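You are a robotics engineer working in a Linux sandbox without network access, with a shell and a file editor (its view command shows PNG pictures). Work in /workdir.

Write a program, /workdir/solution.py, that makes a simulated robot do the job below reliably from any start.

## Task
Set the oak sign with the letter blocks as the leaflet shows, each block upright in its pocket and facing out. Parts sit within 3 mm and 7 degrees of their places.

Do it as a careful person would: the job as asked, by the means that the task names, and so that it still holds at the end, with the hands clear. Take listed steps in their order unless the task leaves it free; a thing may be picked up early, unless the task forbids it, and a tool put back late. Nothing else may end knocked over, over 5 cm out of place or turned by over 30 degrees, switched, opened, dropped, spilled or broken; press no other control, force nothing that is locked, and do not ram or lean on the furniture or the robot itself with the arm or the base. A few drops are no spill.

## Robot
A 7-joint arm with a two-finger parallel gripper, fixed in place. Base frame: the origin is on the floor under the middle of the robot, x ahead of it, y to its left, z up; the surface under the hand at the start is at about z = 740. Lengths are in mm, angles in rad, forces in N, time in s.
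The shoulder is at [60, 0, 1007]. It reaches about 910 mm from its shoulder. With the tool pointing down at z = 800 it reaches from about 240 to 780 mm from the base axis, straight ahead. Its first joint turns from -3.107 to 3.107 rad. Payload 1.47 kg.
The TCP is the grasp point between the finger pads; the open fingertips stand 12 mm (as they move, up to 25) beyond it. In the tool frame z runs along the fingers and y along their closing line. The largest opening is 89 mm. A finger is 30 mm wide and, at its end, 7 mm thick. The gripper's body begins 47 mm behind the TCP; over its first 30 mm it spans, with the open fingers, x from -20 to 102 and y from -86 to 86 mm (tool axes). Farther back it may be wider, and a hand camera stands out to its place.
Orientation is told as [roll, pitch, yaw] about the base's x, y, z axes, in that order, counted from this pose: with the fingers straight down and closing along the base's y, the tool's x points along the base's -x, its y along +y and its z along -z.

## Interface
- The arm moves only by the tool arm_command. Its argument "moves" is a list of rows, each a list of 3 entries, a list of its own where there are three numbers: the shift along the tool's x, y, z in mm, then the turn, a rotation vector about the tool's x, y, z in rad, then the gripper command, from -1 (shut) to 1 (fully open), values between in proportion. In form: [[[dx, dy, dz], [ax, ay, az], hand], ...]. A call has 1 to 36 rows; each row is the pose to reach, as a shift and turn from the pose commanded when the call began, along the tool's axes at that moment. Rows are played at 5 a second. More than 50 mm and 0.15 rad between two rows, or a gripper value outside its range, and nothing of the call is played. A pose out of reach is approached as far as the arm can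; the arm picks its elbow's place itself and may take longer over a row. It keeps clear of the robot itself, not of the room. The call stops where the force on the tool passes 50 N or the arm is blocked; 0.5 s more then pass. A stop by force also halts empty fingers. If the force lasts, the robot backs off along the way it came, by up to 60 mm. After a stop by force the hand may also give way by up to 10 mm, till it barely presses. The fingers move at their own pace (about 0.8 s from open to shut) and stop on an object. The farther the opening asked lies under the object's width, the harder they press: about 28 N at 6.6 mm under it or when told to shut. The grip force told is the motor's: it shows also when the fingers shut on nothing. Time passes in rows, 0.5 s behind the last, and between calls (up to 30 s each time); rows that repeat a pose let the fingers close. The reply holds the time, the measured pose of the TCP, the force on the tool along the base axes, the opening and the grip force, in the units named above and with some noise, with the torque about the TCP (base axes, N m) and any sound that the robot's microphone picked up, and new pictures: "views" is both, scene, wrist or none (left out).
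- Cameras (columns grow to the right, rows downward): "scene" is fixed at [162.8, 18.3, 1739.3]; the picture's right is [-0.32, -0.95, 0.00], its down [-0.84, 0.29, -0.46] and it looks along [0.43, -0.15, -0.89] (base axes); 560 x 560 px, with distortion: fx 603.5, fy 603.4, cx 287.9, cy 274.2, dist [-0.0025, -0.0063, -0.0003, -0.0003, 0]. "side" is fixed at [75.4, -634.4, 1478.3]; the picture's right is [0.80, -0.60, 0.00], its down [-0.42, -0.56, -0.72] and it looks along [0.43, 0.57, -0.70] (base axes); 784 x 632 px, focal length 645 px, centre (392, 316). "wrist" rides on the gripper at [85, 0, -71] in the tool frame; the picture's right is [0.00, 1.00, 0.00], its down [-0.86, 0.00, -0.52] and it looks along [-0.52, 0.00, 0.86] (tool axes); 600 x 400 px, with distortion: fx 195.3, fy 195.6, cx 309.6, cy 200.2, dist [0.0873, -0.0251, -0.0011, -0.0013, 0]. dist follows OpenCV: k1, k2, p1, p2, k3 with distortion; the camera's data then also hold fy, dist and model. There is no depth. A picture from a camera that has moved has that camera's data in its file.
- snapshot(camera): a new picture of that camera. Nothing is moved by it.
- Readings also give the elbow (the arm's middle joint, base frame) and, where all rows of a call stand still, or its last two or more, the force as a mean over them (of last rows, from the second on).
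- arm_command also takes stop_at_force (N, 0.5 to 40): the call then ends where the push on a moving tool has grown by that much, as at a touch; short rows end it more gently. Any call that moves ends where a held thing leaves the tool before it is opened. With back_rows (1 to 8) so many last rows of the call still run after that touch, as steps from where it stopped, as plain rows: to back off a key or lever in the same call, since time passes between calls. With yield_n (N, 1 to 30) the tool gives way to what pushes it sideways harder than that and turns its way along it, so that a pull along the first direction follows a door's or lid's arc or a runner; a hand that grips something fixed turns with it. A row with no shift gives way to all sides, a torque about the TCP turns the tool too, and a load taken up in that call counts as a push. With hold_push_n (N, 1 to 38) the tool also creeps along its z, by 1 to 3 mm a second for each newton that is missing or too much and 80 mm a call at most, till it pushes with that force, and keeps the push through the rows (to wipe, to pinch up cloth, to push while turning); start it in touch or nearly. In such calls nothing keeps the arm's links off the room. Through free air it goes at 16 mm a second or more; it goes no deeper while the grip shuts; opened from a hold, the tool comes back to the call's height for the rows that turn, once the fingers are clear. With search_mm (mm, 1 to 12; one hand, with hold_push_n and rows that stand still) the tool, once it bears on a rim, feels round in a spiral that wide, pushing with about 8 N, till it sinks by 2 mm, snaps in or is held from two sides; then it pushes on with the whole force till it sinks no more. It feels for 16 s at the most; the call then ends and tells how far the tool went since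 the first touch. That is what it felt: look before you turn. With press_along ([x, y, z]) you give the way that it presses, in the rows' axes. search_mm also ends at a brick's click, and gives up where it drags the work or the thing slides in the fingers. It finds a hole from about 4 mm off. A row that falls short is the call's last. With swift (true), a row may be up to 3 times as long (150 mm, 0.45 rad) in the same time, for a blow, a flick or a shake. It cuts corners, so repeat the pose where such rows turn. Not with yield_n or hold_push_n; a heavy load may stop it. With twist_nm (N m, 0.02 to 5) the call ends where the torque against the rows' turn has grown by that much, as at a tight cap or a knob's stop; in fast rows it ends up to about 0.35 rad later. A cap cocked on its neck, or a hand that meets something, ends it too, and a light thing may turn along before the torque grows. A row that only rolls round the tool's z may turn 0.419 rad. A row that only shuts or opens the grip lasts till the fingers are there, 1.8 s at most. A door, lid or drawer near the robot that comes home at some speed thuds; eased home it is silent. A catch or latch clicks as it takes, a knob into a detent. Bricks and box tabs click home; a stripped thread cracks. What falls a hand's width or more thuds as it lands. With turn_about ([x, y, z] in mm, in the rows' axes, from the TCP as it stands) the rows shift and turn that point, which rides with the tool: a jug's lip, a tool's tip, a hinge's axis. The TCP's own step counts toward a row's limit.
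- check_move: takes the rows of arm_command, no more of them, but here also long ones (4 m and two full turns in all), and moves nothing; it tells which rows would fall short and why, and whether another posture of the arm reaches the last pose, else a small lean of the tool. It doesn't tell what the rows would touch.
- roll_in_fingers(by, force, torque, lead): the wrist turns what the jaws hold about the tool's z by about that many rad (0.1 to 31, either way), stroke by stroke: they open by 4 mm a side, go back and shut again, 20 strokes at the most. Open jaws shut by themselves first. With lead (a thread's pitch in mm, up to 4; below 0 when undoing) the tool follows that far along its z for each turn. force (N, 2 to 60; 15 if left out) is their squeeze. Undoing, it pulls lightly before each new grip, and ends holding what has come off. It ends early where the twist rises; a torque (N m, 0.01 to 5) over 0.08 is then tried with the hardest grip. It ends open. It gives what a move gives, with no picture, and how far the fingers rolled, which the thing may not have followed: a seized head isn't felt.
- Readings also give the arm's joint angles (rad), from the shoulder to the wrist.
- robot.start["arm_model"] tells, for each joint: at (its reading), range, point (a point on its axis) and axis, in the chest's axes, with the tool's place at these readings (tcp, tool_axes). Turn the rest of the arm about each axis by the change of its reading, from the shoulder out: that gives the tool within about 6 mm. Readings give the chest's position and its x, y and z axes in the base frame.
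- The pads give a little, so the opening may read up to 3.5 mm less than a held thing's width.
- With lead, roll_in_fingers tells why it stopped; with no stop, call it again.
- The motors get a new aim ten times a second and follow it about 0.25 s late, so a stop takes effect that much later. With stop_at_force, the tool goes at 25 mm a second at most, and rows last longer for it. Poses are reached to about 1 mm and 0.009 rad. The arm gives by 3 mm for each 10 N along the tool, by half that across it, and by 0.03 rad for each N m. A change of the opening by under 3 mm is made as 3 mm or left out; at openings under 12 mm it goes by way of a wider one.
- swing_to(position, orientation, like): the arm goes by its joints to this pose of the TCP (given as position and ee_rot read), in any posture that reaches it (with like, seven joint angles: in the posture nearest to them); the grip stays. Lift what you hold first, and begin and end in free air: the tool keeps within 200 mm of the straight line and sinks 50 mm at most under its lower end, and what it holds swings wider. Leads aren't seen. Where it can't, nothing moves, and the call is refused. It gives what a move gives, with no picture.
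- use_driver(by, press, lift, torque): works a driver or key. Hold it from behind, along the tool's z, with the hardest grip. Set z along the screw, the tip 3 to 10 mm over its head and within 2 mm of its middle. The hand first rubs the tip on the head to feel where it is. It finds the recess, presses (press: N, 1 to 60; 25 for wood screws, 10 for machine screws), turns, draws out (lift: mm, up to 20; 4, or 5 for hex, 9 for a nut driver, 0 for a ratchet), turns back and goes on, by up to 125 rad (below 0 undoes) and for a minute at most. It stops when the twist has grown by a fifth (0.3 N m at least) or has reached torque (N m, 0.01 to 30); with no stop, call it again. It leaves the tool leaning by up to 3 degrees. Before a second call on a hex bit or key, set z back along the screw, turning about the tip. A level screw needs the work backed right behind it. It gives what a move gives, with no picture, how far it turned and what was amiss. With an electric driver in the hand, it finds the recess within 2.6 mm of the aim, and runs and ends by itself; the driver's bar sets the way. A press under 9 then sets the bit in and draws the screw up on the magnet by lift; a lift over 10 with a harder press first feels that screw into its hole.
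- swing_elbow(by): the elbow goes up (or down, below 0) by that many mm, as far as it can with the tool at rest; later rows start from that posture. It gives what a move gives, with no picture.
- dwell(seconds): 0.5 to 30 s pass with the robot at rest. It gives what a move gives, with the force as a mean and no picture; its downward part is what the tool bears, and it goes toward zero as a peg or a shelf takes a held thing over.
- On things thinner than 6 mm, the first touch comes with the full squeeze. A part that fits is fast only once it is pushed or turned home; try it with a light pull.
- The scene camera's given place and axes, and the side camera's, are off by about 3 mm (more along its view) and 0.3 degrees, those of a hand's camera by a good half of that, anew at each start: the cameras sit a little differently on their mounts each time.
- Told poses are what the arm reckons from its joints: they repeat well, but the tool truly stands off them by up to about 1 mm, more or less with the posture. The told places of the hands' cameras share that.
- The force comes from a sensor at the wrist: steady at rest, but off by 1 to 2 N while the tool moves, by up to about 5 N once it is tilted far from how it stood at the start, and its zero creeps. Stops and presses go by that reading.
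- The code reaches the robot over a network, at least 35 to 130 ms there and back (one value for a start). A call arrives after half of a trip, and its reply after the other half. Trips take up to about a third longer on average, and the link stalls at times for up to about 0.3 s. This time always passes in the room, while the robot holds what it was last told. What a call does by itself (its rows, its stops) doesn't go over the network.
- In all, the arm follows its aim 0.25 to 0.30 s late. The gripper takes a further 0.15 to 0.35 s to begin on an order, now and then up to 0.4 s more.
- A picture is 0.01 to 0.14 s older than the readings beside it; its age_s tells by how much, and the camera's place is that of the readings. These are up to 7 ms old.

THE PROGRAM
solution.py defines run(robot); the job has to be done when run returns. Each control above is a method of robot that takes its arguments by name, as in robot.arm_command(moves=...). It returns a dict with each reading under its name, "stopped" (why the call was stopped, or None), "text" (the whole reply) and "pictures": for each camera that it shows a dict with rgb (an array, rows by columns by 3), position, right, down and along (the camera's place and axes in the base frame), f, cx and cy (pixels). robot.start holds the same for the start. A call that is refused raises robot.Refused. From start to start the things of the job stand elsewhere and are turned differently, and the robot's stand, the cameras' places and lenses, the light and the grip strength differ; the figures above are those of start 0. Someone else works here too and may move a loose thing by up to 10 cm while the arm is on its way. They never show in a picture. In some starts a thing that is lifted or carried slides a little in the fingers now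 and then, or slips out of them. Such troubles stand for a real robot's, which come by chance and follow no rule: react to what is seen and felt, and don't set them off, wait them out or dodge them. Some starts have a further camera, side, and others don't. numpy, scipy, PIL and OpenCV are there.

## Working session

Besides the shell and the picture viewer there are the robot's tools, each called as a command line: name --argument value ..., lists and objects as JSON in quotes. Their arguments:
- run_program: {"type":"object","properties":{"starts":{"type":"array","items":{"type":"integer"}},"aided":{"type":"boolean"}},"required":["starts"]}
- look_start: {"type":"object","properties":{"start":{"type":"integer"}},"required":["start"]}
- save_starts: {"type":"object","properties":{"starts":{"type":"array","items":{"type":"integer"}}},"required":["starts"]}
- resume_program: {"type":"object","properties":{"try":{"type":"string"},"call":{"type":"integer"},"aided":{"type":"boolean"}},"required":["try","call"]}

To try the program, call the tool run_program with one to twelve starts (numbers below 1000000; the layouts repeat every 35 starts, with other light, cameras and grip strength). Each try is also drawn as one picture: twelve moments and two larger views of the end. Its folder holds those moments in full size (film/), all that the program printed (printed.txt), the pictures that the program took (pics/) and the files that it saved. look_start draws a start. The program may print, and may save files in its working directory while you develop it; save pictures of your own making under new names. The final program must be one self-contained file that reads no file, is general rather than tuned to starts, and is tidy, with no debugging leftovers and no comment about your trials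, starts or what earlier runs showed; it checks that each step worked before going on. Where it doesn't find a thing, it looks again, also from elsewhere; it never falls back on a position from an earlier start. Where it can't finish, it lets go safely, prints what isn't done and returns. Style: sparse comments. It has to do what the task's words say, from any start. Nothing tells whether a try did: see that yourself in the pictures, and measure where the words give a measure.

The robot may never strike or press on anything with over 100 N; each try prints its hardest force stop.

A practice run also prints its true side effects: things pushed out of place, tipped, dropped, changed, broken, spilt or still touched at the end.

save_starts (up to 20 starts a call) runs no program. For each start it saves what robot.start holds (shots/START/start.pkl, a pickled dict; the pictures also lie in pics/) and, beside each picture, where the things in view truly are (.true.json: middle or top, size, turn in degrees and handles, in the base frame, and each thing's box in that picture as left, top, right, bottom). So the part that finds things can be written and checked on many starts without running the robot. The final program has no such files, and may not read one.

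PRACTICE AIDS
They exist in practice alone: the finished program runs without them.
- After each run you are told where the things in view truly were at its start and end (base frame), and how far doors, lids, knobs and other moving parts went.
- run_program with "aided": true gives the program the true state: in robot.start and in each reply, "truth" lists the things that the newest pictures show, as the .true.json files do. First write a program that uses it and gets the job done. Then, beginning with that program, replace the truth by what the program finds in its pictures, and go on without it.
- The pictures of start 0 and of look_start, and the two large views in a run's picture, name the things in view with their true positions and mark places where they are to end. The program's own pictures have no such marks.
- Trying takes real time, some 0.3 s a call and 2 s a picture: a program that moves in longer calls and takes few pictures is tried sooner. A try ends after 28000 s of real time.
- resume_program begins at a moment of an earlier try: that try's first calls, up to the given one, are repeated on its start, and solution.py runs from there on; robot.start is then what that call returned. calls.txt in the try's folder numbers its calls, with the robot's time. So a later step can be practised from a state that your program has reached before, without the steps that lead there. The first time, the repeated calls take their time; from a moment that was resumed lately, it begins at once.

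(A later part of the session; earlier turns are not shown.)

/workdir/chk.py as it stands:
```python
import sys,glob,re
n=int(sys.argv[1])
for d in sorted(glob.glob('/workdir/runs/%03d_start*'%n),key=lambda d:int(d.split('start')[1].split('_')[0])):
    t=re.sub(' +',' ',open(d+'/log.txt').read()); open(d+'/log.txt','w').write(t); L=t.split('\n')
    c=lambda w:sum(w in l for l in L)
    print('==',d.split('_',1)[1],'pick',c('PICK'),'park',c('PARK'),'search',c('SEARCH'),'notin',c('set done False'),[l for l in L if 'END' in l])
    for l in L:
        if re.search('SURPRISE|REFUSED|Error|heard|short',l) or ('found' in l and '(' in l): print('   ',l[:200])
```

run_program --starts '[1,4,7,8,9,11,14,20,28,34]' --aided true

```text
start 1: the program ran to its end; ended at 1530 s after 749 calls; force stops 0; side effects: none; picture: runs/010_start1/film.png
truly, at the start (base frame, mm): oak sign base middle [558.0, 61.0, 777.0], turned 131.0 degrees; letter block middle [537.0, -353.0, 763.0], turned -161.0 degrees; letter block middle [542.0, 411.0, 763.0], turned -178.0 degrees; letter block middle [601.0, 252.0, 763.0], turned -147.0 degrees; letter block middle [343.0, -63.0, 763.0], turned -45.0 degrees; letter block middle [804.0, 270.0, 763.0], turned -85.0 degrees; letter block middle [496.0, -213.0, 763.0], turned 168.0 degrees; letter block middle [706.0, 256.0, 763.0], turned 122.0 degrees; letter block middle [570.0, -283.0, 763.0], turned -37.0 degrees; letter block middle [450.0, 251.0, 763.0], turned 65.0 degrees; letter block middle [563.0, -133.0, 763.0], turned 42.0 degrees; letter block middle [706.0, -404.0, 763.0], turned -36.0 degrees; leaflet middle [858.0, -58.0, 873.0], turned -91.0 degrees
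truly, at the end (base frame, mm): oak sign base middle [556.0, 60.0, 777.0], turned 132.0 degrees; letter block middle [595.0, -36.0, 827.0], turned 132.0 degrees; letter block middle [568.0, -7.0, 827.0], turned 132.0 degrees; letter block middle [542.0, 22.0, 827.0], turned 132.0 degrees; letter block middle [516.0, 50.0, 827.0], turned 132.0 degrees; letter block middle [490.0, 80.0, 827.0], turned 132.0 degrees; letter block middle [464.0, 108.0, 827.0], turned 132.0 degrees; letter block middle [633.0, 25.0, 783.0], turned 132.0 degrees; letter block middle [608.0, 54.0, 783.0], turned 132.0 degrees; letter block middle [581.0, 83.0, 783.0], turned 132.0 degrees; letter block middle [555.0, 112.0, 783.0], turned 132.0 degrees; letter block middle [529.0, 141.0, 783.0], turned 133.0 degrees; leaflet middle [858.0, -58.0, 873.0], turned -91.0 degrees
Looking again: a block slipped out of the fingers
Looking again: a block slipped out of the fingers
Looking again: a block slipped out of the fingers
Empty: [6, 7]

start 4: the program ran to its end; ended at 2052 s after 900 calls; force stops 0; side effects: none; picture: runs/010_start4/film.png
truly, at the start (base frame, mm): oak sign base middle [611.0, 110.0, 777.0], turned -89.0 degrees; letter block middle [505.0, 129.0, 763.0], turned -81.0 degrees; letter block middle [713.0, 355.0, 763.0], turned 143.0 degrees; letter block middle [650.0, 377.0, 763.0], turned 29.0 degrees; letter block middle [660.0, -129.0, 763.0], turned 25.0 degrees; letter block middle [492.0, 236.0, 763.0], turned 118.0 degrees; letter block middle [484.0, -282.0, 763.0], turned 41.0 degrees; letter block middle [518.0, 447.0, 763.0], turned 58.0 degrees; letter block middle [472.0, -215.0, 763.0], turned -152.0 degrees; letter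 block middle [610.0, 302.0, 763.0], turned 153.0 degrees; letter block middle [619.0, -74.0, 763.0], turned -35.0 degrees; letter block middle [695.0, -62.0, 763.0], turned 36.0 degrees; leaflet middle [850.0, 35.0, 873.0], turned -95.0 degrees
truly, at the end (base frame, mm): oak sign base middle [669.0, 124.0, 777.0], turned -89.0 degrees; letter block middle [505.0, 129.0, 763.0], turned -81.0 degrees; letter block middle [713.0, 355.0, 763.0], turned 143.0 degrees; letter block middle [650.0, 377.0, 763.0], turned 29.0 degrees; letter block middle [660.0, -129.0, 763.0], turned 25.0 degrees; letter block middle [492.0, 236.0, 763.0], turned 118.0 degrees; letter block middle [484.0, -282.0, 763.0], turned 41.0 degrees; letter block middle [635.0, 201.0, 783.0], turned -90.0 degrees; letter block middle [635.0, 162.0, 783.0], turned -89.0 degrees; letter block middle [635.0, 123.0, 783.0], turned -89.0 degrees; letter block middle [636.0, 84.0, 783.0], turned -90.0 degrees; letter block middle [695.0, -62.0, 763.0], turned 36.0 degrees; leaflet middle [850.0, 35.0, 873.0], turned -95.0 degrees
Looking again: the sign is not where it was
Looking again: a block is not where it was
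Looking again: a block is not where it was
Looking again: a block is not where it was
Looking again: a block is not where it was

  File "solution.py", line 742, in follow
    return self.play(poses, **options)
           ~~~~~~~~~^^^^^^^^^^^^^^^^^^
  File "solution.py", line 1446, in g
    r = f(*a, **k)
  File "solution.py", line 732, in play
    self.reading = self.robot.arm_command(moves=[[s[:3], s[3:], grip] for s in steps], **options)
                   ~~~~~~~~~~~~~~~~~~~~~~^^^^^^^^^^^^^^^^^^^^^^^^^^^^^^^^^^^^^^^^^^^^^^^^^^^^^^^^
  File "solution.py", line 1422, in call
    if _Spy.n > 900: raise RuntimeError('too many calls')
                     ^^^^^^^^^^^^^^^^^^^^^^^^^^^^^^^^^^^^
RuntimeError: too many calls

start 7: the program ran to its end; ended at 1982 s after 900 calls; force stops 0; side effects: none; picture: runs/010_start7/film.png
truly, at the start (base frame, mm): oak sign base middle [531.0, 95.0, 777.0], turned -163.0 degrees; letter block middle [808.0, -250.0, 763.0], turned 114.0 degrees; letter block middle [810.0, 125.0, 763.0], turned -23.0 degrees; letter block middle [729.0, 113.0, 763.0], turned 175.0 degrees; letter block middle [611.0, -390.0, 763.0], turned 10.0 degrees; letter block middle [643.0, -61.0, 763.0], turned 168.0 degrees; letter block middle [445.0, -297.0, 763.0], turned 124.0 degrees; letter block middle [651.0, 302.0, 763.0], turned -70.0 degrees; letter block middle [497.0, -112.0, 763.0], turned 41.0 degrees; letter block middle [726.0, -50.0, 763.0], turned 30.0 degrees; letter block middle [754.0, -270.0, 763.0], turned 144.0 degrees; letter block middle [748.0, 8.0, 763.0], turned 35.0 degrees
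truly, at the end (base frame, mm): oak sign base middle [531.0, 95.0, 777.0], turned -162.0 degrees; letter block middle [634.0, 90.0, 827.0], turned -162.0 degrees; letter block middle [597.0, 78.0, 827.0], turned -163.0 degrees; letter block middle [560.0, 67.0, 827.0], turned -163.0 degrees; letter block middle [523.0, 55.0, 827.0], turned -163.0 degrees; letter block middle [643.0, -61.0, 763.0], turned 168.0 degrees; letter block middle [445.0, -297.0, 763.0], turned 124.0 degrees; letter block middle [594.0, 151.0, 783.0], turned -162.0 degrees; letter block middle [558.0, 140.0, 783.0], turned -162.0 degrees; letter block middle [521.0, 128.0, 783.0], turned -163.0 degrees; letter block middle [483.0, 116.0, 783.0], turned -163.0 degrees; letter block middle [446.0, 104.0, 783.0], turned -162.0 degrees; leaflet middle [963.0, -21.0, 873.0], turned -90.0 degrees
Looking again: a block is not where it was
Looking again: a block is not where it was
Looking again: a block is not where it was
Looking again: a block is not where it was

  File "solution.py", line 742, in follow
    return self.play(poses, **options)
           ~~~~~~~~~^^^^^^^^^^^^^^^^^^
  File "solution.py", line 1446, in g
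    r = f(*a, **k)
  File "solution.py", line 732, in play
    self.reading = self.robot.arm_command(moves=[[s[:3], s[3:], grip] for s in steps], **options)
                   ~~~~~~~~~~~~~~~~~~~~~~^^^^^^^^^^^^^^^^^^^^^^^^^^^^^^^^^^^^^^^^^^^^^^^^^^^^^^^^
  File "solution.py", line 1422, in call
    if _Spy.n > 900: raise RuntimeError('too many calls')
                     ^^^^^^^^^^^^^^^^^^^^^^^^^^^^^^^^^^^^
RuntimeError: too many calls

start 8: the program ran to its end; ended at 1797 s after 900 calls; force stops 0; side effects: none; picture: runs/010_start8/film.png
truly, at the start (base frame, mm): oak sign base middle [558.0, -44.0, 777.0], turned 177.0 degrees; letter block middle [399.0, -266.0, 763.0], turned 63.0 degrees; letter block middle [694.0, 76.0, 763.0], turned 57.0 degrees; letter block middle [617.0, 60.0, 763.0], turned -148.0 degrees; letter block middle [525.0, -462.0, 763.0], turned -76.0 degrees; letter block middle [435.0, 277.0, 763.0], turned 117.0 degrees; letter block middle [645.0, -370.0, 763.0], turned 32.0 degrees; letter block middle [722.0, 310.0, 763.0], turned 75.0 degrees; letter block middle [789.0, -367.0, 763.0], turned 116.0 degrees; letter block middle [617.0, 340.0, 763.0], turned 87.0 degrees; letter block middle [565.0, -182.0, 763.0], turned 54.0 degrees; letter block middle [781.0, -417.0, 763.0], turned 162.0 degrees
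truly, at the end (base frame, mm): oak sign base middle [557.0, -44.0, 777.0], turned 177.0 degrees; letter block middle [652.0, -85.0, 827.0], turned 177.0 degrees; letter block middle [614.0, -83.0, 827.0], turned 177.0 degrees; letter block middle [536.0, -79.0, 827.0], turned 177.0 degrees; letter block middle [574.0, -81.0, 827.0], turned 177.0 degrees; letter block middle [496.0, -77.0, 827.0], turned 177.0 degrees; letter block middle [458.0, -75.0, 827.0], turned 177.0 degrees; letter block middle [637.0, -14.0, 783.0], turned 176.0 degrees; letter block middle [598.0, -12.0, 783.0], turned 177.0 degrees; letter block middle [559.0, -10.0, 783.0], turned 177.0 degrees; letter block middle [520.0, -8.0, 783.0], turned 177.0 degrees; letter block middle [481.0, -6.0, 783.0], turned 177.0 degrees
Looking again: a block is not where it was
Looking again: a block is not where it was
Looking again: the sign or the leaflet was not found
Looking again: the sign or the leaflet was not found
Looking again: the sign or the leaflet was not found

  File "solution.py", line 742, in follow
    return self.play(poses, **options)
           ~~~~~~~~~^^^^^^^^^^^^^^^^^^
  File "solution.py", line 1446, in g
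    r = f(*a, **k)
  File "solution.py", line 732, in play
    self.reading = self.robot.arm_command(moves=[[s[:3], s[3:], grip] for s in steps], **options)
                   ~~~~~~~~~~~~~~~~~~~~~~^^^^^^^^^^^^^^^^^^^^^^^^^^^^^^^^^^^^^^^^^^^^^^^^^^^^^^^^
  File "solution.py", line 1422, in call
    if _Spy.n > 900: raise RuntimeError('too many calls')
                     ^^^^^^^^^^^^^^^^^^^^^^^^^^^^^^^^^^^^
RuntimeError: too many calls

start 9: the program ran to its end; ended at 1823 s after 900 calls; force stops 0; side effects: none; picture: runs/010_start9/film.png
truly, at the start (base frame, mm): oak sign base middle [387.0, -443.0, 777.0], turned 142.0 degrees; letter block middle [279.0, -536.0, 763.0], turned 149.0 degrees; letter block middle [605.0, -447.0, 763.0], turned 176.0 degrees; letter block middle [545.0, -425.0, 763.0], turned -13.0 degrees; letter block middle [296.0, -651.0, 763.0], turned 48.0 degrees; letter block middle [680.0, -78.0, 763.0], turned 114.0 degrees; letter block middle [196.0, -638.0, 763.0], turned 56.0 degrees; letter block middle [669.0, -310.0, 763.0], turned -55.0 degrees; letter block middle [182.0, -699.0, 763.0], turned 12.0 degrees; letter block middle [651.0, -200.0, 763.0], turned 81.0 degrees; letter block middle [175.0, -522.0, 763.0], turned 172.0 degrees; letter block middle [394.0, -699.0, 763.0], turned -67.0 degrees
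truly, at the end (base frame, mm): oak sign base middle [387.0, -443.0, 777.0], turned 142.0 degrees; letter block middle [442.0, -530.0, 827.0], turned 143.0 degrees; letter block middle [411.0, -507.0, 827.0], turned 142.0 degrees; letter block middle [380.0, -483.0, 827.0], turned 142.0 degrees; letter block middle [349.0, -459.0, 827.0], turned 142.0 degrees; letter block middle [318.0, -435.0, 827.0], turned 142.0 degrees; letter block middle [287.0, -411.0, 827.0], turned 142.0 degrees; letter block middle [469.0, -463.0, 783.0], turned 142.0 degrees; letter block middle [438.0, -440.0, 783.0], turned 142.0 degrees; letter block middle [407.0, -416.0, 783.0], turned 142.0 degrees; letter block middle [376.0, -392.0, 783.0], turned 142.0 degrees; letter block middle [345.0, -368.0, 783.0], turned 142.0 degrees; leaflet middle [729.0, -558.0, 873.0], turned -135.0 degrees
Looking again: a block is not where it was
Looking again: a block is not where it was
Looking again: a block is not where it was

  File "solution.py", line 742, in follow
    return self.play(poses, **options)
           ~~~~~~~~~^^^^^^^^^^^^^^^^^^
  File "solution.py", line 1446, in g
    r = f(*a, **k)
  File "solution.py", line 732, in play
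    self.reading = self.robot.arm_command(moves=[[s[:3], s[3:], grip] for s in steps], **options)
                   ~~~~~~~~~~~~~~~~~~~~~~^^^^^^^^^^^^^^^^^^^^^^^^^^^^^^^^^^^^^^^^^^^^^^^^^^^^^^^^
  File "solution.py", line 1422, in call
    if _Spy.n > 900: raise RuntimeError('too many calls')
                     ^^^^^^^^^^^^^^^^^^^^^^^^^^^^^^^^^^^^
RuntimeError: too many calls

start 11: the program ran to its end; ended at 2152 s after 900 calls; force stops 0; side effects: none; picture: runs/010_start11/film.png
truly, at the start (base frame, mm): oak sign base middle [426.0, 167.0, 777.0], turned -167.0 degrees; letter block middle [603.0, -96.0, 763.0], turned -87.0 degrees; letter block middle [579.0, 363.0, 763.0], turned -47.0 degrees; letter block middle [539.0, 463.0, 763.0], turned -80.0 degrees; letter block middle [587.0, -47.0, 763.0], turned -153.0 degrees; letter block middle [523.0, 579.0, 763.0], turned 52.0 degrees; letter block middle [670.0, -155.0, 763.0], turned -127.0 degrees; letter block middle [684.0, 443.0, 763.0], turned 125.0 degrees; letter block middle [454.0, -232.0, 763.0], turned 69.0 degrees; letter block middle [532.0, -29.0, 763.0], turned -60.0 degrees; letter block middle [476.0, -106.0, 763.0], turned 155.0 degrees; letter block middle [810.0, -118.0, 763.0], turned -21.0 degrees
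truly, at the end (base frame, mm): oak sign base middle [426.0, 167.0, 777.0], turned -167.0 degrees; letter block middle [603.0, -96.0, 763.0], turned -87.0 degrees; letter block middle [579.0, 363.0, 763.0], turned -47.0 degrees; letter block middle [539.0, 463.0, 763.0], turned -80.0 degrees; letter block middle [587.0, -47.0, 763.0], turned -153.0 degrees; letter block middle [523.0, 579.0, 763.0], turned 52.0 degrees; letter block middle [670.0, -155.0, 763.0], turned -127.0 degrees; letter block middle [495.0, 218.0, 783.0], turned -167.0 degrees; letter block middle [456.0, 210.0, 783.0], turned -167.0 degrees; letter block middle [418.0, 201.0, 783.0], turned -167.0 degrees; letter block middle [380.0, 192.0, 783.0], turned -167.0 degrees; letter block middle [810.0, -118.0, 763.0], turned -21.0 degrees
Looking again: a block is not where it was
Looking again: a block is not where it was
Looking again: a block is not where it was
Looking again: a block is not where it was
Looking again: a block is not where it was
^^^^^^^^
  File "solution.py", line 752, in swing
    self.reading = self.robot.swing_to(position=pose[:3, 3].tolist(), orientation=angles.tolist(),
                   ~~~~~~~~~~~~~~~~~~~^^^^^^^^^^^^^^^^^^^^^^^^^^^^^^^^^^^^^^^^^^^^^^^^^^^^^^^^^^^^
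                                       like=self.chain.solve(pose)[0][0].tolist())
                                       ^^^^^^^^^^^^^^^^^^^^^^^^^^^^^^^^^^^^^^^^^^^
  File "solution.py", line 1422, in call
    if _Spy.n > 900: raise RuntimeError('too many calls')
                     ^^^^^^^^^^^^^^^^^^^^^^^^^^^^^^^^^^^^
RuntimeError: too many calls

start 14: the program ran to its end; ended at 1979 s after 900 calls; force stops 0; side effects: none; picture: runs/010_start14/film.png
truly, at the start (base frame, mm): oak sign base middle [572.0, 3.0, 777.0], turned -4.0 degrees; letter block middle [538.0, -185.0, 763.0], turned -13.0 degrees; letter block middle [344.0, 299.0, 763.0], turned 156.0 degrees; letter block middle [541.0, 165.0, 763.0], turned 96.0 degrees; letter block middle [638.0, -252.0, 763.0], turned -103.0 degrees; letter block middle [449.0, 287.0, 763.0], turned -23.0 degrees; letter block middle [511.0, -345.0, 763.0], turned 67.0 degrees; letter block middle [701.0, 297.0, 763.0], turned 128.0 degrees; letter block middle [626.0, -138.0, 763.0], turned 169.0 degrees; letter block middle [598.0, 277.0, 763.0], turned -146.0 degrees; letter block middle [580.0, -227.0, 763.0], turned 164.0 degrees; letter block middle [596.0, -370.0, 763.0], turned -63.0 degrees
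truly, at the end (base frame, mm): oak sign base middle [572.0, 3.0, 777.0], turned -4.0 degrees; letter block middle [477.0, 46.0, 827.0], turned -4.0 degrees; letter block middle [345.0, 298.0, 763.0], turned 156.0 degrees; letter block middle [541.0, 165.0, 763.0], turned 96.0 degrees; letter block middle [638.0, -252.0, 763.0], turned -103.0 degrees; letter block middle [449.0, 287.0, 763.0], turned -23.0 degrees; letter block middle [511.0, -345.0, 763.0], turned 67.0 degrees; letter block middle [491.0, -26.0, 783.0], turned -5.0 degrees; letter block middle [530.0, -28.0, 783.0], turned -5.0 degrees; letter block middle [569.0, -31.0, 783.0], turned -4.0 degrees; letter block middle [608.0, -34.0, 783.0], turned -4.0 degrees; letter block middle [646.0, -37.0, 783.0], turned -4.0 degrees; leaflet middle [858.0, -70.0, 873.0], turned -90.0 degrees
Looking again: a block is not where it was
Looking again: a block is not where it was
Looking again: a block is not where it was
Looking again: a block is not where it was
Looking again: a block slipped out of the fingers

  File "solution.py", line 742, in follow
    return self.play(poses, **options)
           ~~~~~~~~~^^^^^^^^^^^^^^^^^^
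  File "solution.py", line 1446, in g
    r = f(*a, **k)
  File "solution.py", line 732, in play
    self.reading = self.robot.arm_command(moves=[[s[:3], s[3:], grip] for s in steps], **options)
                   ~~~~~~~~~~~~~~~~~~~~~~^^^^^^^^^^^^^^^^^^^^^^^^^^^^^^^^^^^^^^^^^^^^^^^^^^^^^^^^
  File "solution.py", line 1422, in call
    if _Spy.n > 900: raise RuntimeError('too many calls')
                     ^^^^^^^^^^^^^^^^^^^^^^^^^^^^^^^^^^^^
RuntimeError: too many calls

start 20: the program ran to its end; ended at 1983 s after 900 calls; force stops 0; side effects: none; picture: runs/010_start20/film.png
truly, at the start (base frame, mm): oak sign base middle [587.0, 10.0, 777.0], turned 18.0 degrees; letter block middle [704.0, -221.0, 763.0], turned 20.0 degrees; letter block middle [597.0, 462.0, 763.0], turned -79.0 degrees; letter block middle [711.0, 175.0, 763.0], turned 38.0 degrees; letter block middle [644.0, -322.0, 763.0], turned 62.0 degrees; letter block middle [830.0, 305.0, 763.0], turned 83.0 degrees; letter block middle [739.0, -120.0, 763.0], turned -77.0 degrees; letter block middle [771.0, 102.0, 763.0], turned -21.0 degrees; letter block middle [645.0, -420.0, 763.0], turned 54.0 degrees; letter block middle [662.0, 307.0, 763.0], turned -158.0 degrees; letter block middle [596.0, -172.0, 763.0], turned -119.0 degrees; letter block middle [836.0, -290.0, 763.0], turned 140.0 degrees
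truly, at the end (base frame, mm): oak sign base middle [587.0, 10.0, 777.0], turned 18.0 degrees; letter block middle [704.0, -221.0, 763.0], turned 20.0 degrees; letter block middle [597.0, 462.0, 763.0], turned -79.0 degrees; letter block middle [711.0, 175.0, 763.0], turned 38.0 degrees; letter block middle [644.0, -322.0, 763.0], turned 62.0 degrees; letter block middle [830.0, 305.0, 763.0], turned 83.0 degrees; letter block middle [739.0, -120.0, 763.0], turned -77.0 degrees; letter block middle [523.0, -46.0, 783.0], turned 18.0 degrees; letter block middle [645.0, -420.0, 763.0], turned 54.0 degrees; letter block middle [597.0, -22.0, 783.0], turned 18.0 degrees; letter block middle [635.0, -10.0, 783.0], turned 18.0 degrees; letter block middle [836.0, -290.0, 763.0], turned 140.0 degrees; leaflet middle [914.0, 50.0, 873.0], turned -90.0 degrees
Looking again: a block is not where it was
Looking again: a block is not where it was
Looking again: a block is not where it was
Looking again: a block is not where it was
Looking again: a block is not where it was
^^^^^^^^
  File "solution.py", line 752, in swing
    self.reading = self.robot.swing_to(position=pose[:3, 3].tolist(), orientation=angles.tolist(),
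                   ~~~~~~~~~~~~~~~~~~~^^^^^^^^^^^^^^^^^^^^^^^^^^^^^^^^^^^^^^^^^^^^^^^^^^^^^^^^^^^^
                                       like=self.chain.solve(pose)[0][0].tolist())
                                       ^^^^^^^^^^^^^^^^^^^^^^^^^^^^^^^^^^^^^^^^^^^
  File "solution.py", line 1422, in call
    if _Spy.n > 900: raise RuntimeError('too many calls')
                     ^^^^^^^^^^^^^^^^^^^^^^^^^^^^^^^^^^^^
RuntimeError: too many calls

start 28: the program ran to its end; ended at 1820 s after 900 calls; force stops 0; side effects: none; picture: runs/010_start28/film.png
truly, at the start (base frame, mm): oak sign base middle [675.0, 48.0, 777.0], turned -81.0 degrees; letter block middle [710.0, -170.0, 763.0], turned -171.0 degrees; letter block middle [455.0, 254.0, 763.0], turned 129.0 degrees; letter block middle [563.0, 79.0, 763.0], turned -94.0 degrees; letter block middle [534.0, -67.0, 763.0], turned 111.0 degrees; letter block middle [627.0, 330.0, 763.0], turned -176.0 degrees; letter block middle [682.0, -289.0, 763.0], turned 135.0 degrees; letter block middle [730.0, 233.0, 763.0], turned -49.0 degrees; letter block middle [657.0, -227.0, 763.0], turned -48.0 degrees; letter block middle [651.0, 226.0, 763.0], turned -77.0 degrees; letter block middle [733.0, -323.0, 763.0], turned -102.0 degrees; letter block middle [830.0, -397.0, 763.0], turned 77.0 degrees
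truly, at the end (base frame, mm): oak sign base middle [675.0, 48.0, 777.0], turned -81.0 degrees; letter block middle [710.0, -170.0, 763.0], turned -171.0 degrees; letter block middle [455.0, 254.0, 763.0], turned 129.0 degrees; letter block middle [563.0, 79.0, 763.0], turned -94.0 degrees; letter block middle [534.0, -67.0, 763.0], turned 111.0 degrees; letter block middle [627.0, 330.0, 763.0], turned -176.0 degrees; letter block middle [682.0, -289.0, 763.0], turned 135.0 degrees; letter block middle [630.0, 120.0, 783.0], turned -82.0 degrees; letter block middle [636.0, 81.0, 783.0], turned -81.0 degrees; letter block middle [642.0, 42.0, 783.0], turned -81.0 degrees; letter block middle [648.0, 4.0, 783.0], turned -81.0 degrees; letter block middle [620.0, -261.0, 749.0], turned -156.0 degrees; leaflet middle [932.0, -14.0, 873.0], turned -87.0 degrees
Looking again: a block is not where it was
Looking again: a block is not where it was
Looking again: a block is not where it was
Looking again: a block is not where it was
Looking again: a block slipped out of the fingers
 g
    r = f(*a, **k)
  File "solution.py", line 746, in set_opening
    self.play([self.aim])
    ~~~~~~~~~^^^^^^^^^^^^
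  File "solution.py", line 1446, in g
    r = f(*a, **k)
  File "solution.py", line 732, in play
    self.reading = self.robot.arm_command(moves=[[s[:3], s[3:], grip] for s in steps], **options)
                   ~~~~~~~~~~~~~~~~~~~~~~^^^^^^^^^^^^^^^^^^^^^^^^^^^^^^^^^^^^^^^^^^^^^^^^^^^^^^^^
  File "solution.py", line 1422, in call
    if _Spy.n > 900: raise RuntimeError('too many calls')
                     ^^^^^^^^^^^^^^^^^^^^^^^^^^^^^^^^^^^^
RuntimeError: too many calls

start 34: the program ran to its end; ended at 1985 s after 900 calls; force stops 0; side effects: none; picture: runs/010_start34/film.png
truly, at the start (base frame, mm): oak sign base middle [519.0, 30.0, 777.0], turned -4.0 degrees; letter block middle [525.0, -327.0, 763.0], turned 3.0 degrees; letter block middle [722.0, 55.0, 763.0], turned -9.0 degrees; letter block middle [571.0, 189.0, 763.0], turned 123.0 degrees; letter block middle [603.0, -345.0, 763.0], turned 140.0 degrees; letter block middle [716.0, 336.0, 763.0], turned -104.0 degrees; letter block middle [614.0, -132.0, 763.0], turned -94.0 degrees; letter block middle [436.0, 157.0, 763.0], turned -60.0 degrees; letter block middle [426.0, -139.0, 763.0], turned 125.0 degrees; letter block middle [658.0, 304.0, 763.0], turned -171.0 degrees; letter block middle [724.0, -4.0, 763.0], turned -16.0 degrees; letter block middle [813.0, -280.0, 763.0], turned -103.0 degrees
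truly, at the end (base frame, mm): oak sign base middle [519.0, 30.0, 777.0], turned -4.0 degrees; letter block middle [525.0, -327.0, 763.0], turned 3.0 degrees; letter block middle [722.0, 55.0, 763.0], turned -9.0 degrees; letter block middle [571.0, 189.0, 763.0], turned 123.0 degrees; letter block middle [603.0, -345.0, 763.0], turned 140.0 degrees; letter block middle [716.0, 336.0, 763.0], turned -104.0 degrees; letter block middle [614.0, -132.0, 763.0], turned -94.0 degrees; letter block middle [438.0, 1.0, 783.0], turned -4.0 degrees; letter block middle [477.0, -2.0, 783.0], turned -4.0 degrees; letter block middle [517.0, -4.0, 783.0], turned -4.0 degrees; letter block middle [555.0, -7.0, 783.0], turned -4.0 degrees; letter block middle [813.0, -280.0, 763.0], turned -103.0 degrees; leaflet middle [864.0, 0.0, 873.0], turned -90.0 degrees
Looking again: a block is not where it was
Looking again: a block is not where it was
Looking again: a block is not where it was
Looking again: a block is not where it was
Looking again: a block is not where it was

  File "solution.py", line 742, in follow
    return self.play(poses, **options)
           ~~~~~~~~~^^^^^^^^^^^^^^^^^^
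  File "solution.py", line 1446, in g
    r = f(*a, **k)
  File "solution.py", line 732, in play
    self.reading = self.robot.arm_command(moves=[[s[:3], s[3:], grip] for s in steps], **options)
                   ~~~~~~~~~~~~~~~~~~~~~~^^^^^^^^^^^^^^^^^^^^^^^^^^^^^^^^^^^^^^^^^^^^^^^^^^^^^^^^
  File "solution.py", line 1422, in call
    if _Spy.n > 900: raise RuntimeError('too many calls')
                     ^^^^^^^^^^^^^^^^^^^^^^^^^^^^^^^^^^^^
RuntimeError: too many calls
```

```bash
cd /workdir; python chk.py 10
```

```text
== start1 pick 18 park 5 search 5 notin 2 ['1530 c749 END cpu 359.54']
     63 c41 found 0.98 0.98 0.97 0.97 0.97 0.96 0.96 0.95 0.92 0.91 0.90 0.65(985.6 282.6 755.5 y-0.9 z0.04)
     511 c239 text heard: thud
     513 c239 SURPRISE a block slipped out of the fingers
     680 c319 text heard: thud
     681 c319 SURPRISE a block slipped out of the fingers
     892 c437 text heard: thud
     893 c437 SURPRISE a block slipped out of the fingers
== start4 pick 5 park 1 search 4 notin 0 ['2052 c901 END cpu 989.48']
     61 c42 found 0.98 0.97 0.94 0.93 0.92 0.92 0.89 0.88 0.82(694.7 -63.2 762.9 y36.2 z1.00) 0.81(712.9 353.8 762.9 y143.0 z1.00) 0.73(504.6 128.0 762.6 y99.6 z1.00)
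     126 c64 found 0.76(504.5 128.3 762.0 y99.5 z1.00)
     372 c177 SURPRISE the sign is not where it was
     478 c243 SURPRISE a block is not where it was
     570 c299 found 0.69(634.5 200.1 782.4 y88.8 z-1.00) 0.59(172.4 175.6 756.7 y88.7 z0.00)
     642 c335 found 0.72(634.4 200.2 782.5 y-91.1 z-1.00) 0.59(172.4 175.6 756.7 y88.7 z0.00)
     922 c425 SURPRISE a block is not where it was
    1007 c481 found 0.60(172.4 175.6 756.6 y88.2 z0.00)
    1082 c517 found 0.60(172.4 175.6 756.6 y88.2 z0.00)
    1295 c586 SURPRISE a block is not where it was
    1336 c621 found 0.62(859.5 -197.5 799.2 y-18.8 z-0.58)
    1427 c652 found 0.60(172.6 175.2 757.0 y88.3 z0.00)
    1502 c688 found 0.60(172.6 175.2 757.0 y88.3 z0.00)
    1721 c758 SURPRISE a block is not where it was
    1761 c793 found 0.60(854.0 -198.1 798.9 y164.8 z-0.77)
    1791 c803 found 0.65(954.0 -279.4 776.9 y90.2 z-0.72)
    1837 c824 found 0.65(954.0 -279.4 776.9 y90.2 z-0.72) 0.60(172.7 175.2 756.8 y88.4 z0.00)
    1910 c860 found 0.60(172.7 175.2 756.8 y88.4 z0.00)
     if _Spy.n > 900: raise RuntimeError('too many calls')
    RuntimeError: too many calls
== start7 pick 15 park 1 search 2 notin 0 ['1982 c901 END cpu 712.48']
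     526 c254 SURPRISE a block is not where it was
     827 c384 SURPRISE a block is not where it was
     923 c441 found 0.64(483.8 115.5 783.0 y-162.7 z-1.00)
    1130 c514 SURPRISE a block is not where it was
    1436 c644 SURPRISE a block is not where it was
    1483 c680 found 0.90 0.66(559.4 139.8 784.2 y17.7 z1.00)
     if _Spy.n > 900: raise RuntimeError('too many calls')
    RuntimeError: too many calls
== start8 pick 15 park 4 search 1 notin 0 ['1797 c901 END cpu 593.75']
     63 c42 found 0.97 0.95 0.94 0.94 0.93 0.91 0.91 0.90 0.89 0.87 0.84(565.0 -181.9 763.1 y54.8 z1.00)
     409 c207 SURPRISE a block is not where it was
     453 c242 found 0.65(637.0 -14.6 782.8 y174.2 z1.00)
     581 c285 found 0.65(636.6 -14.5 782.9 y176.1 z1.00)
     660 c321 found 0.64(636.6 -14.5 782.9 y176.1 z1.00)
    1241 c609 SURPRISE a block is not where it was
    1432 c701 SURPRISE the sign or the leaflet was not found
    1478 c736 found 0.63(637.2 -14.8 782.5 y-3.4 z-1.00)
    1683 c814 SURPRISE the sign or the leaflet was not found
    1774 c884 SURPRISE the sign or the leaflet was not found
     if _Spy.n > 900: raise RuntimeError('too many calls')
    RuntimeError: too many calls
== start9 pick 15 park 4 search 1 notin 1 ['1823 c901 END cpu 610.70']
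     13 c11 REFUSED swing_to it found no way there; nothing moved
     59 c41 found 0.98 0.97 0.96 0.96 0.96 0.95 0.95 0.95 0.94 0.94 0.84(680.2 -78.2 762.6 y113.6 z1.00)
     357 c176 SURPRISE a block is not where it was
     385 c199 REFUSED swing_to it found no way there; nothing moved
     644 c310 SURPRISE a block is not where it was
     672 c333 REFUSED swing_to it found no way there; nothing moved
    1089 c536 SURPRISE a block is not where it was
    1117 c559 REFUSED swing_to it found no way there; nothing moved
    1619 c814 REFUSED swing_to it found no way there; nothing moved
     if _Spy.n > 900: raise RuntimeError('too many calls')
    RuntimeError: too many calls
== start11 pick 9 park 1 search 0 notin 0 ['2152 c901 END cpu 823.78']
     489 c242 SURPRISE a block is not where it was
     533 c277 found 0.84(496.3 219.2 781.6 y11.4 z1.00) 0.51(174.2 180.6 756.3 y89.8 z0.00)
     608 c301 REFUSED swing_to it found no way there; nothing moved
     867 c391 SURPRISE a block is not where it was
     908 c426 found 0.79(496.3 219.7 782.1 y12.4 z-1.00)
    1161 c515 SURPRISE a block is not where it was
    1204 c550 found 0.78(496.4 219.4 782.3 y11.3 z1.00) 0.52(174.3 180.7 756.4 y90.4 z0.00)
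    1284 c574 REFUSED swing_to it found no way there; nothing moved
    1286 c576 found 0.67(457.8 210.4 782.3 y-169.9 z1.00)
    1550 c664 SURPRISE a block is not where it was
    1594 c699 found 0.80(496.1 219.5 782.3 y-168.6 z1.00) 0.52(174.2 180.8 756.3 y89.6 z0.00)
    1671 c723 REFUSED swing_to it found no way there; nothing moved
    1672 c725 found 0.67(458.0 210.9 782.8 y-171.6 z1.00)
    1935 c813 SURPRISE a block is not where it was
    1977 c848 found 0.80(496.4 219.4 781.6 y11.4 z1.00) 0.55(174.1 180.4 756.4 y90.1 z0.00)
    2048 c872 REFUSED swing_to it found no way there; nothing moved
    2050 c874 found 0.67(457.7 210.1 782.4 y-169.0 z1.00)
     if _Spy.n > 900: raise RuntimeError('too many calls')
    RuntimeError: too many calls
== start14 pick 12 park 4 search 0 notin 0 ['1979 c901 END cpu 794.41']
     445 c224 SURPRISE a block is not where it was
     488 c259 found 0.61(569.9 -30.8 783.4 y176.5 z1.00)
     834 c400 SURPRISE a block is not where it was
     928 c456 found 0.50(173.9 181.5 757.0 y91.7 z0.00)
    1005 c492 found 0.55(173.7 181.6 757.3 y90.3 z0.00)
    1211 c557 SURPRISE a block is not where it was
    1391 c649 found 0.51(173.4 181.4 757.3 y89.9 z0.00)
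    1533 c694 found 0.80(646.5 -36.7 783.3 y-4.5 z1.00)
    1570 c699 SURPRISE a block is not where it was
    1964 c889 SURPRISE a block slipped out of the fingers
     if _Spy.n > 900: raise RuntimeError('too many calls')
    RuntimeError: too many calls
== start20 pick 6 park 1 search 1 notin 0 ['1983 c901 END cpu 873.93']
     400 c202 SURPRISE a block is not where it was
     441 c237 found 0.66(597.1 -22.2 783.6 y20.1 z-1.00)
     482 c257 found 0.63(597.1 -22.6 783.7 y-161.8 z1.00)
     542 c279 found 0.61(597.2 -22.2 783.8 y-162.1 z-1.00)
     620 c315 found 0.61(597.2 -22.2 783.8 y-162.1 z-1.00)
     681 c336 found 0.67(597.2 -22.5 783.9 y-161.4 z-1.00) 0.51(214.8 47.5 748.4 y1.2 z0.00)
     746 c358 found 0.64(597.2 -22.4 783.8 y-161.3 z-1.00) 0.52(215.9 95.5 749.1 y2.3 z0.00) 0.51(214.6 45.8 748.3 y-179.0 z0.00)
     808 c379 SURPRISE a block is not where it was
     892 c434 found 0.70(634.2 -9.4 783.7 y16.6 z1.00)
     963 c470 found 0.67(634.2 -9.5 783.7 y17.3 z1.00)
    1090 c513 found 0.55(216.9 79.3 749.2 y1.9 z0.00)
    1129 c519 SURPRISE a block is not where it was
    1219 c576 found 0.69(634.4 -9.6 783.5 y16.2 z-1.00)
    1358 c633 found 0.68(634.3 -9.8 783.7 y16.8 z1.00) 0.65(18.5 -77.9 758.0 y-4.5 z0.00) 0.56(216.6 87.7 749.3 y-178.7 z0.00)
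    1398 c639 SURPRISE a block is not where it was
    1477 c694 found 0.61(597.2 -22.4 783.3 y-162.3 z1.00)
    1553 c730 found 0.61(597.1 -22.4 783.3 y17.5 z-1.00)
    1615 c751 found 0.50(215.0 46.9 748.4 y1.1 z0.00)
    1679 c773 found 0.64(597.3 -22.3 784.2 y17.6 z-1.00) 0.55(216.6 78.9 749.2 y1.4 z0.00)
    1720 c779 SURPRISE a block is not where it was
    1801 c834 found 0.63(597.1 -22.1 783.4 y-162.0 z1.00)
    1873 c870 found 0.68(597.2 -22.3 783.4 y-161.6 z-1.00)
    1934 c891 found 0.64(597.2 -22.3 783.9 y-161.8 z-1.00)
     if _Spy.n > 900: raise RuntimeError('too many calls')
    RuntimeError: too many calls
== start28 pick 10 park 4 search 5 notin 2 ['1820 c901 END cpu 708.84']
     64 c42 found 0.97 0.96 0.95 0.95 0.94 0.94 0.93 0.90 0.89 0.86 0.86 0.53(272.8 17.6 755.4 y90.7 z0.00)
     350 c173 SURPRISE a block is not where it was
     626 c309 SURPRISE a block is not where it was
     902 c444 SURPRISE a block is not where it was
    1246 c625 SURPRISE a block is not where it was
    1553 c775 text heard: thud
    1557 c775 SURPRISE a block slipped out of the fingers
    1598 c810 found 0.98(620.8 -259.8 748.3 y24.5 z0.00)
     if _Spy.n > 900: raise RuntimeError('too many calls')
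    RuntimeError: too many calls
== start34 pick 7 park 0 search 0 notin 0 ['1985 c901 END cpu 1008.18']
     323 c171 SURPRISE a block is not where it was
     530 c283 found 0.78(477.2 -0.9 783.4 y175.5 z1.00)
     636 c327 SURPRISE a block is not where it was
     677 c362 found 0.61(555.3 -6.0 782.2 y175.6 z-1.00)
     972 c468 SURPRISE a block is not where it was
    1016 c504 found 0.98 0.62(555.4 -6.1 782.1 y175.6 z1.00)
    1325 c617 SURPRISE a block is not where it was
    1369 c653 found 0.98 0.60(555.3 -5.9 782.3 y176.1 z1.00)
    1673 c766 SURPRISE a block is not where it was
    1716 c802 found 0.98 0.63(555.4 -6.0 782.0 y174.7 z-1.00)
    1891 c880 found 0.63(981.9 306.1 759.3 y175.2 z-0.25)
     if _Spy.n > 900: raise RuntimeError('too many calls')
    RuntimeError: too many calls
```

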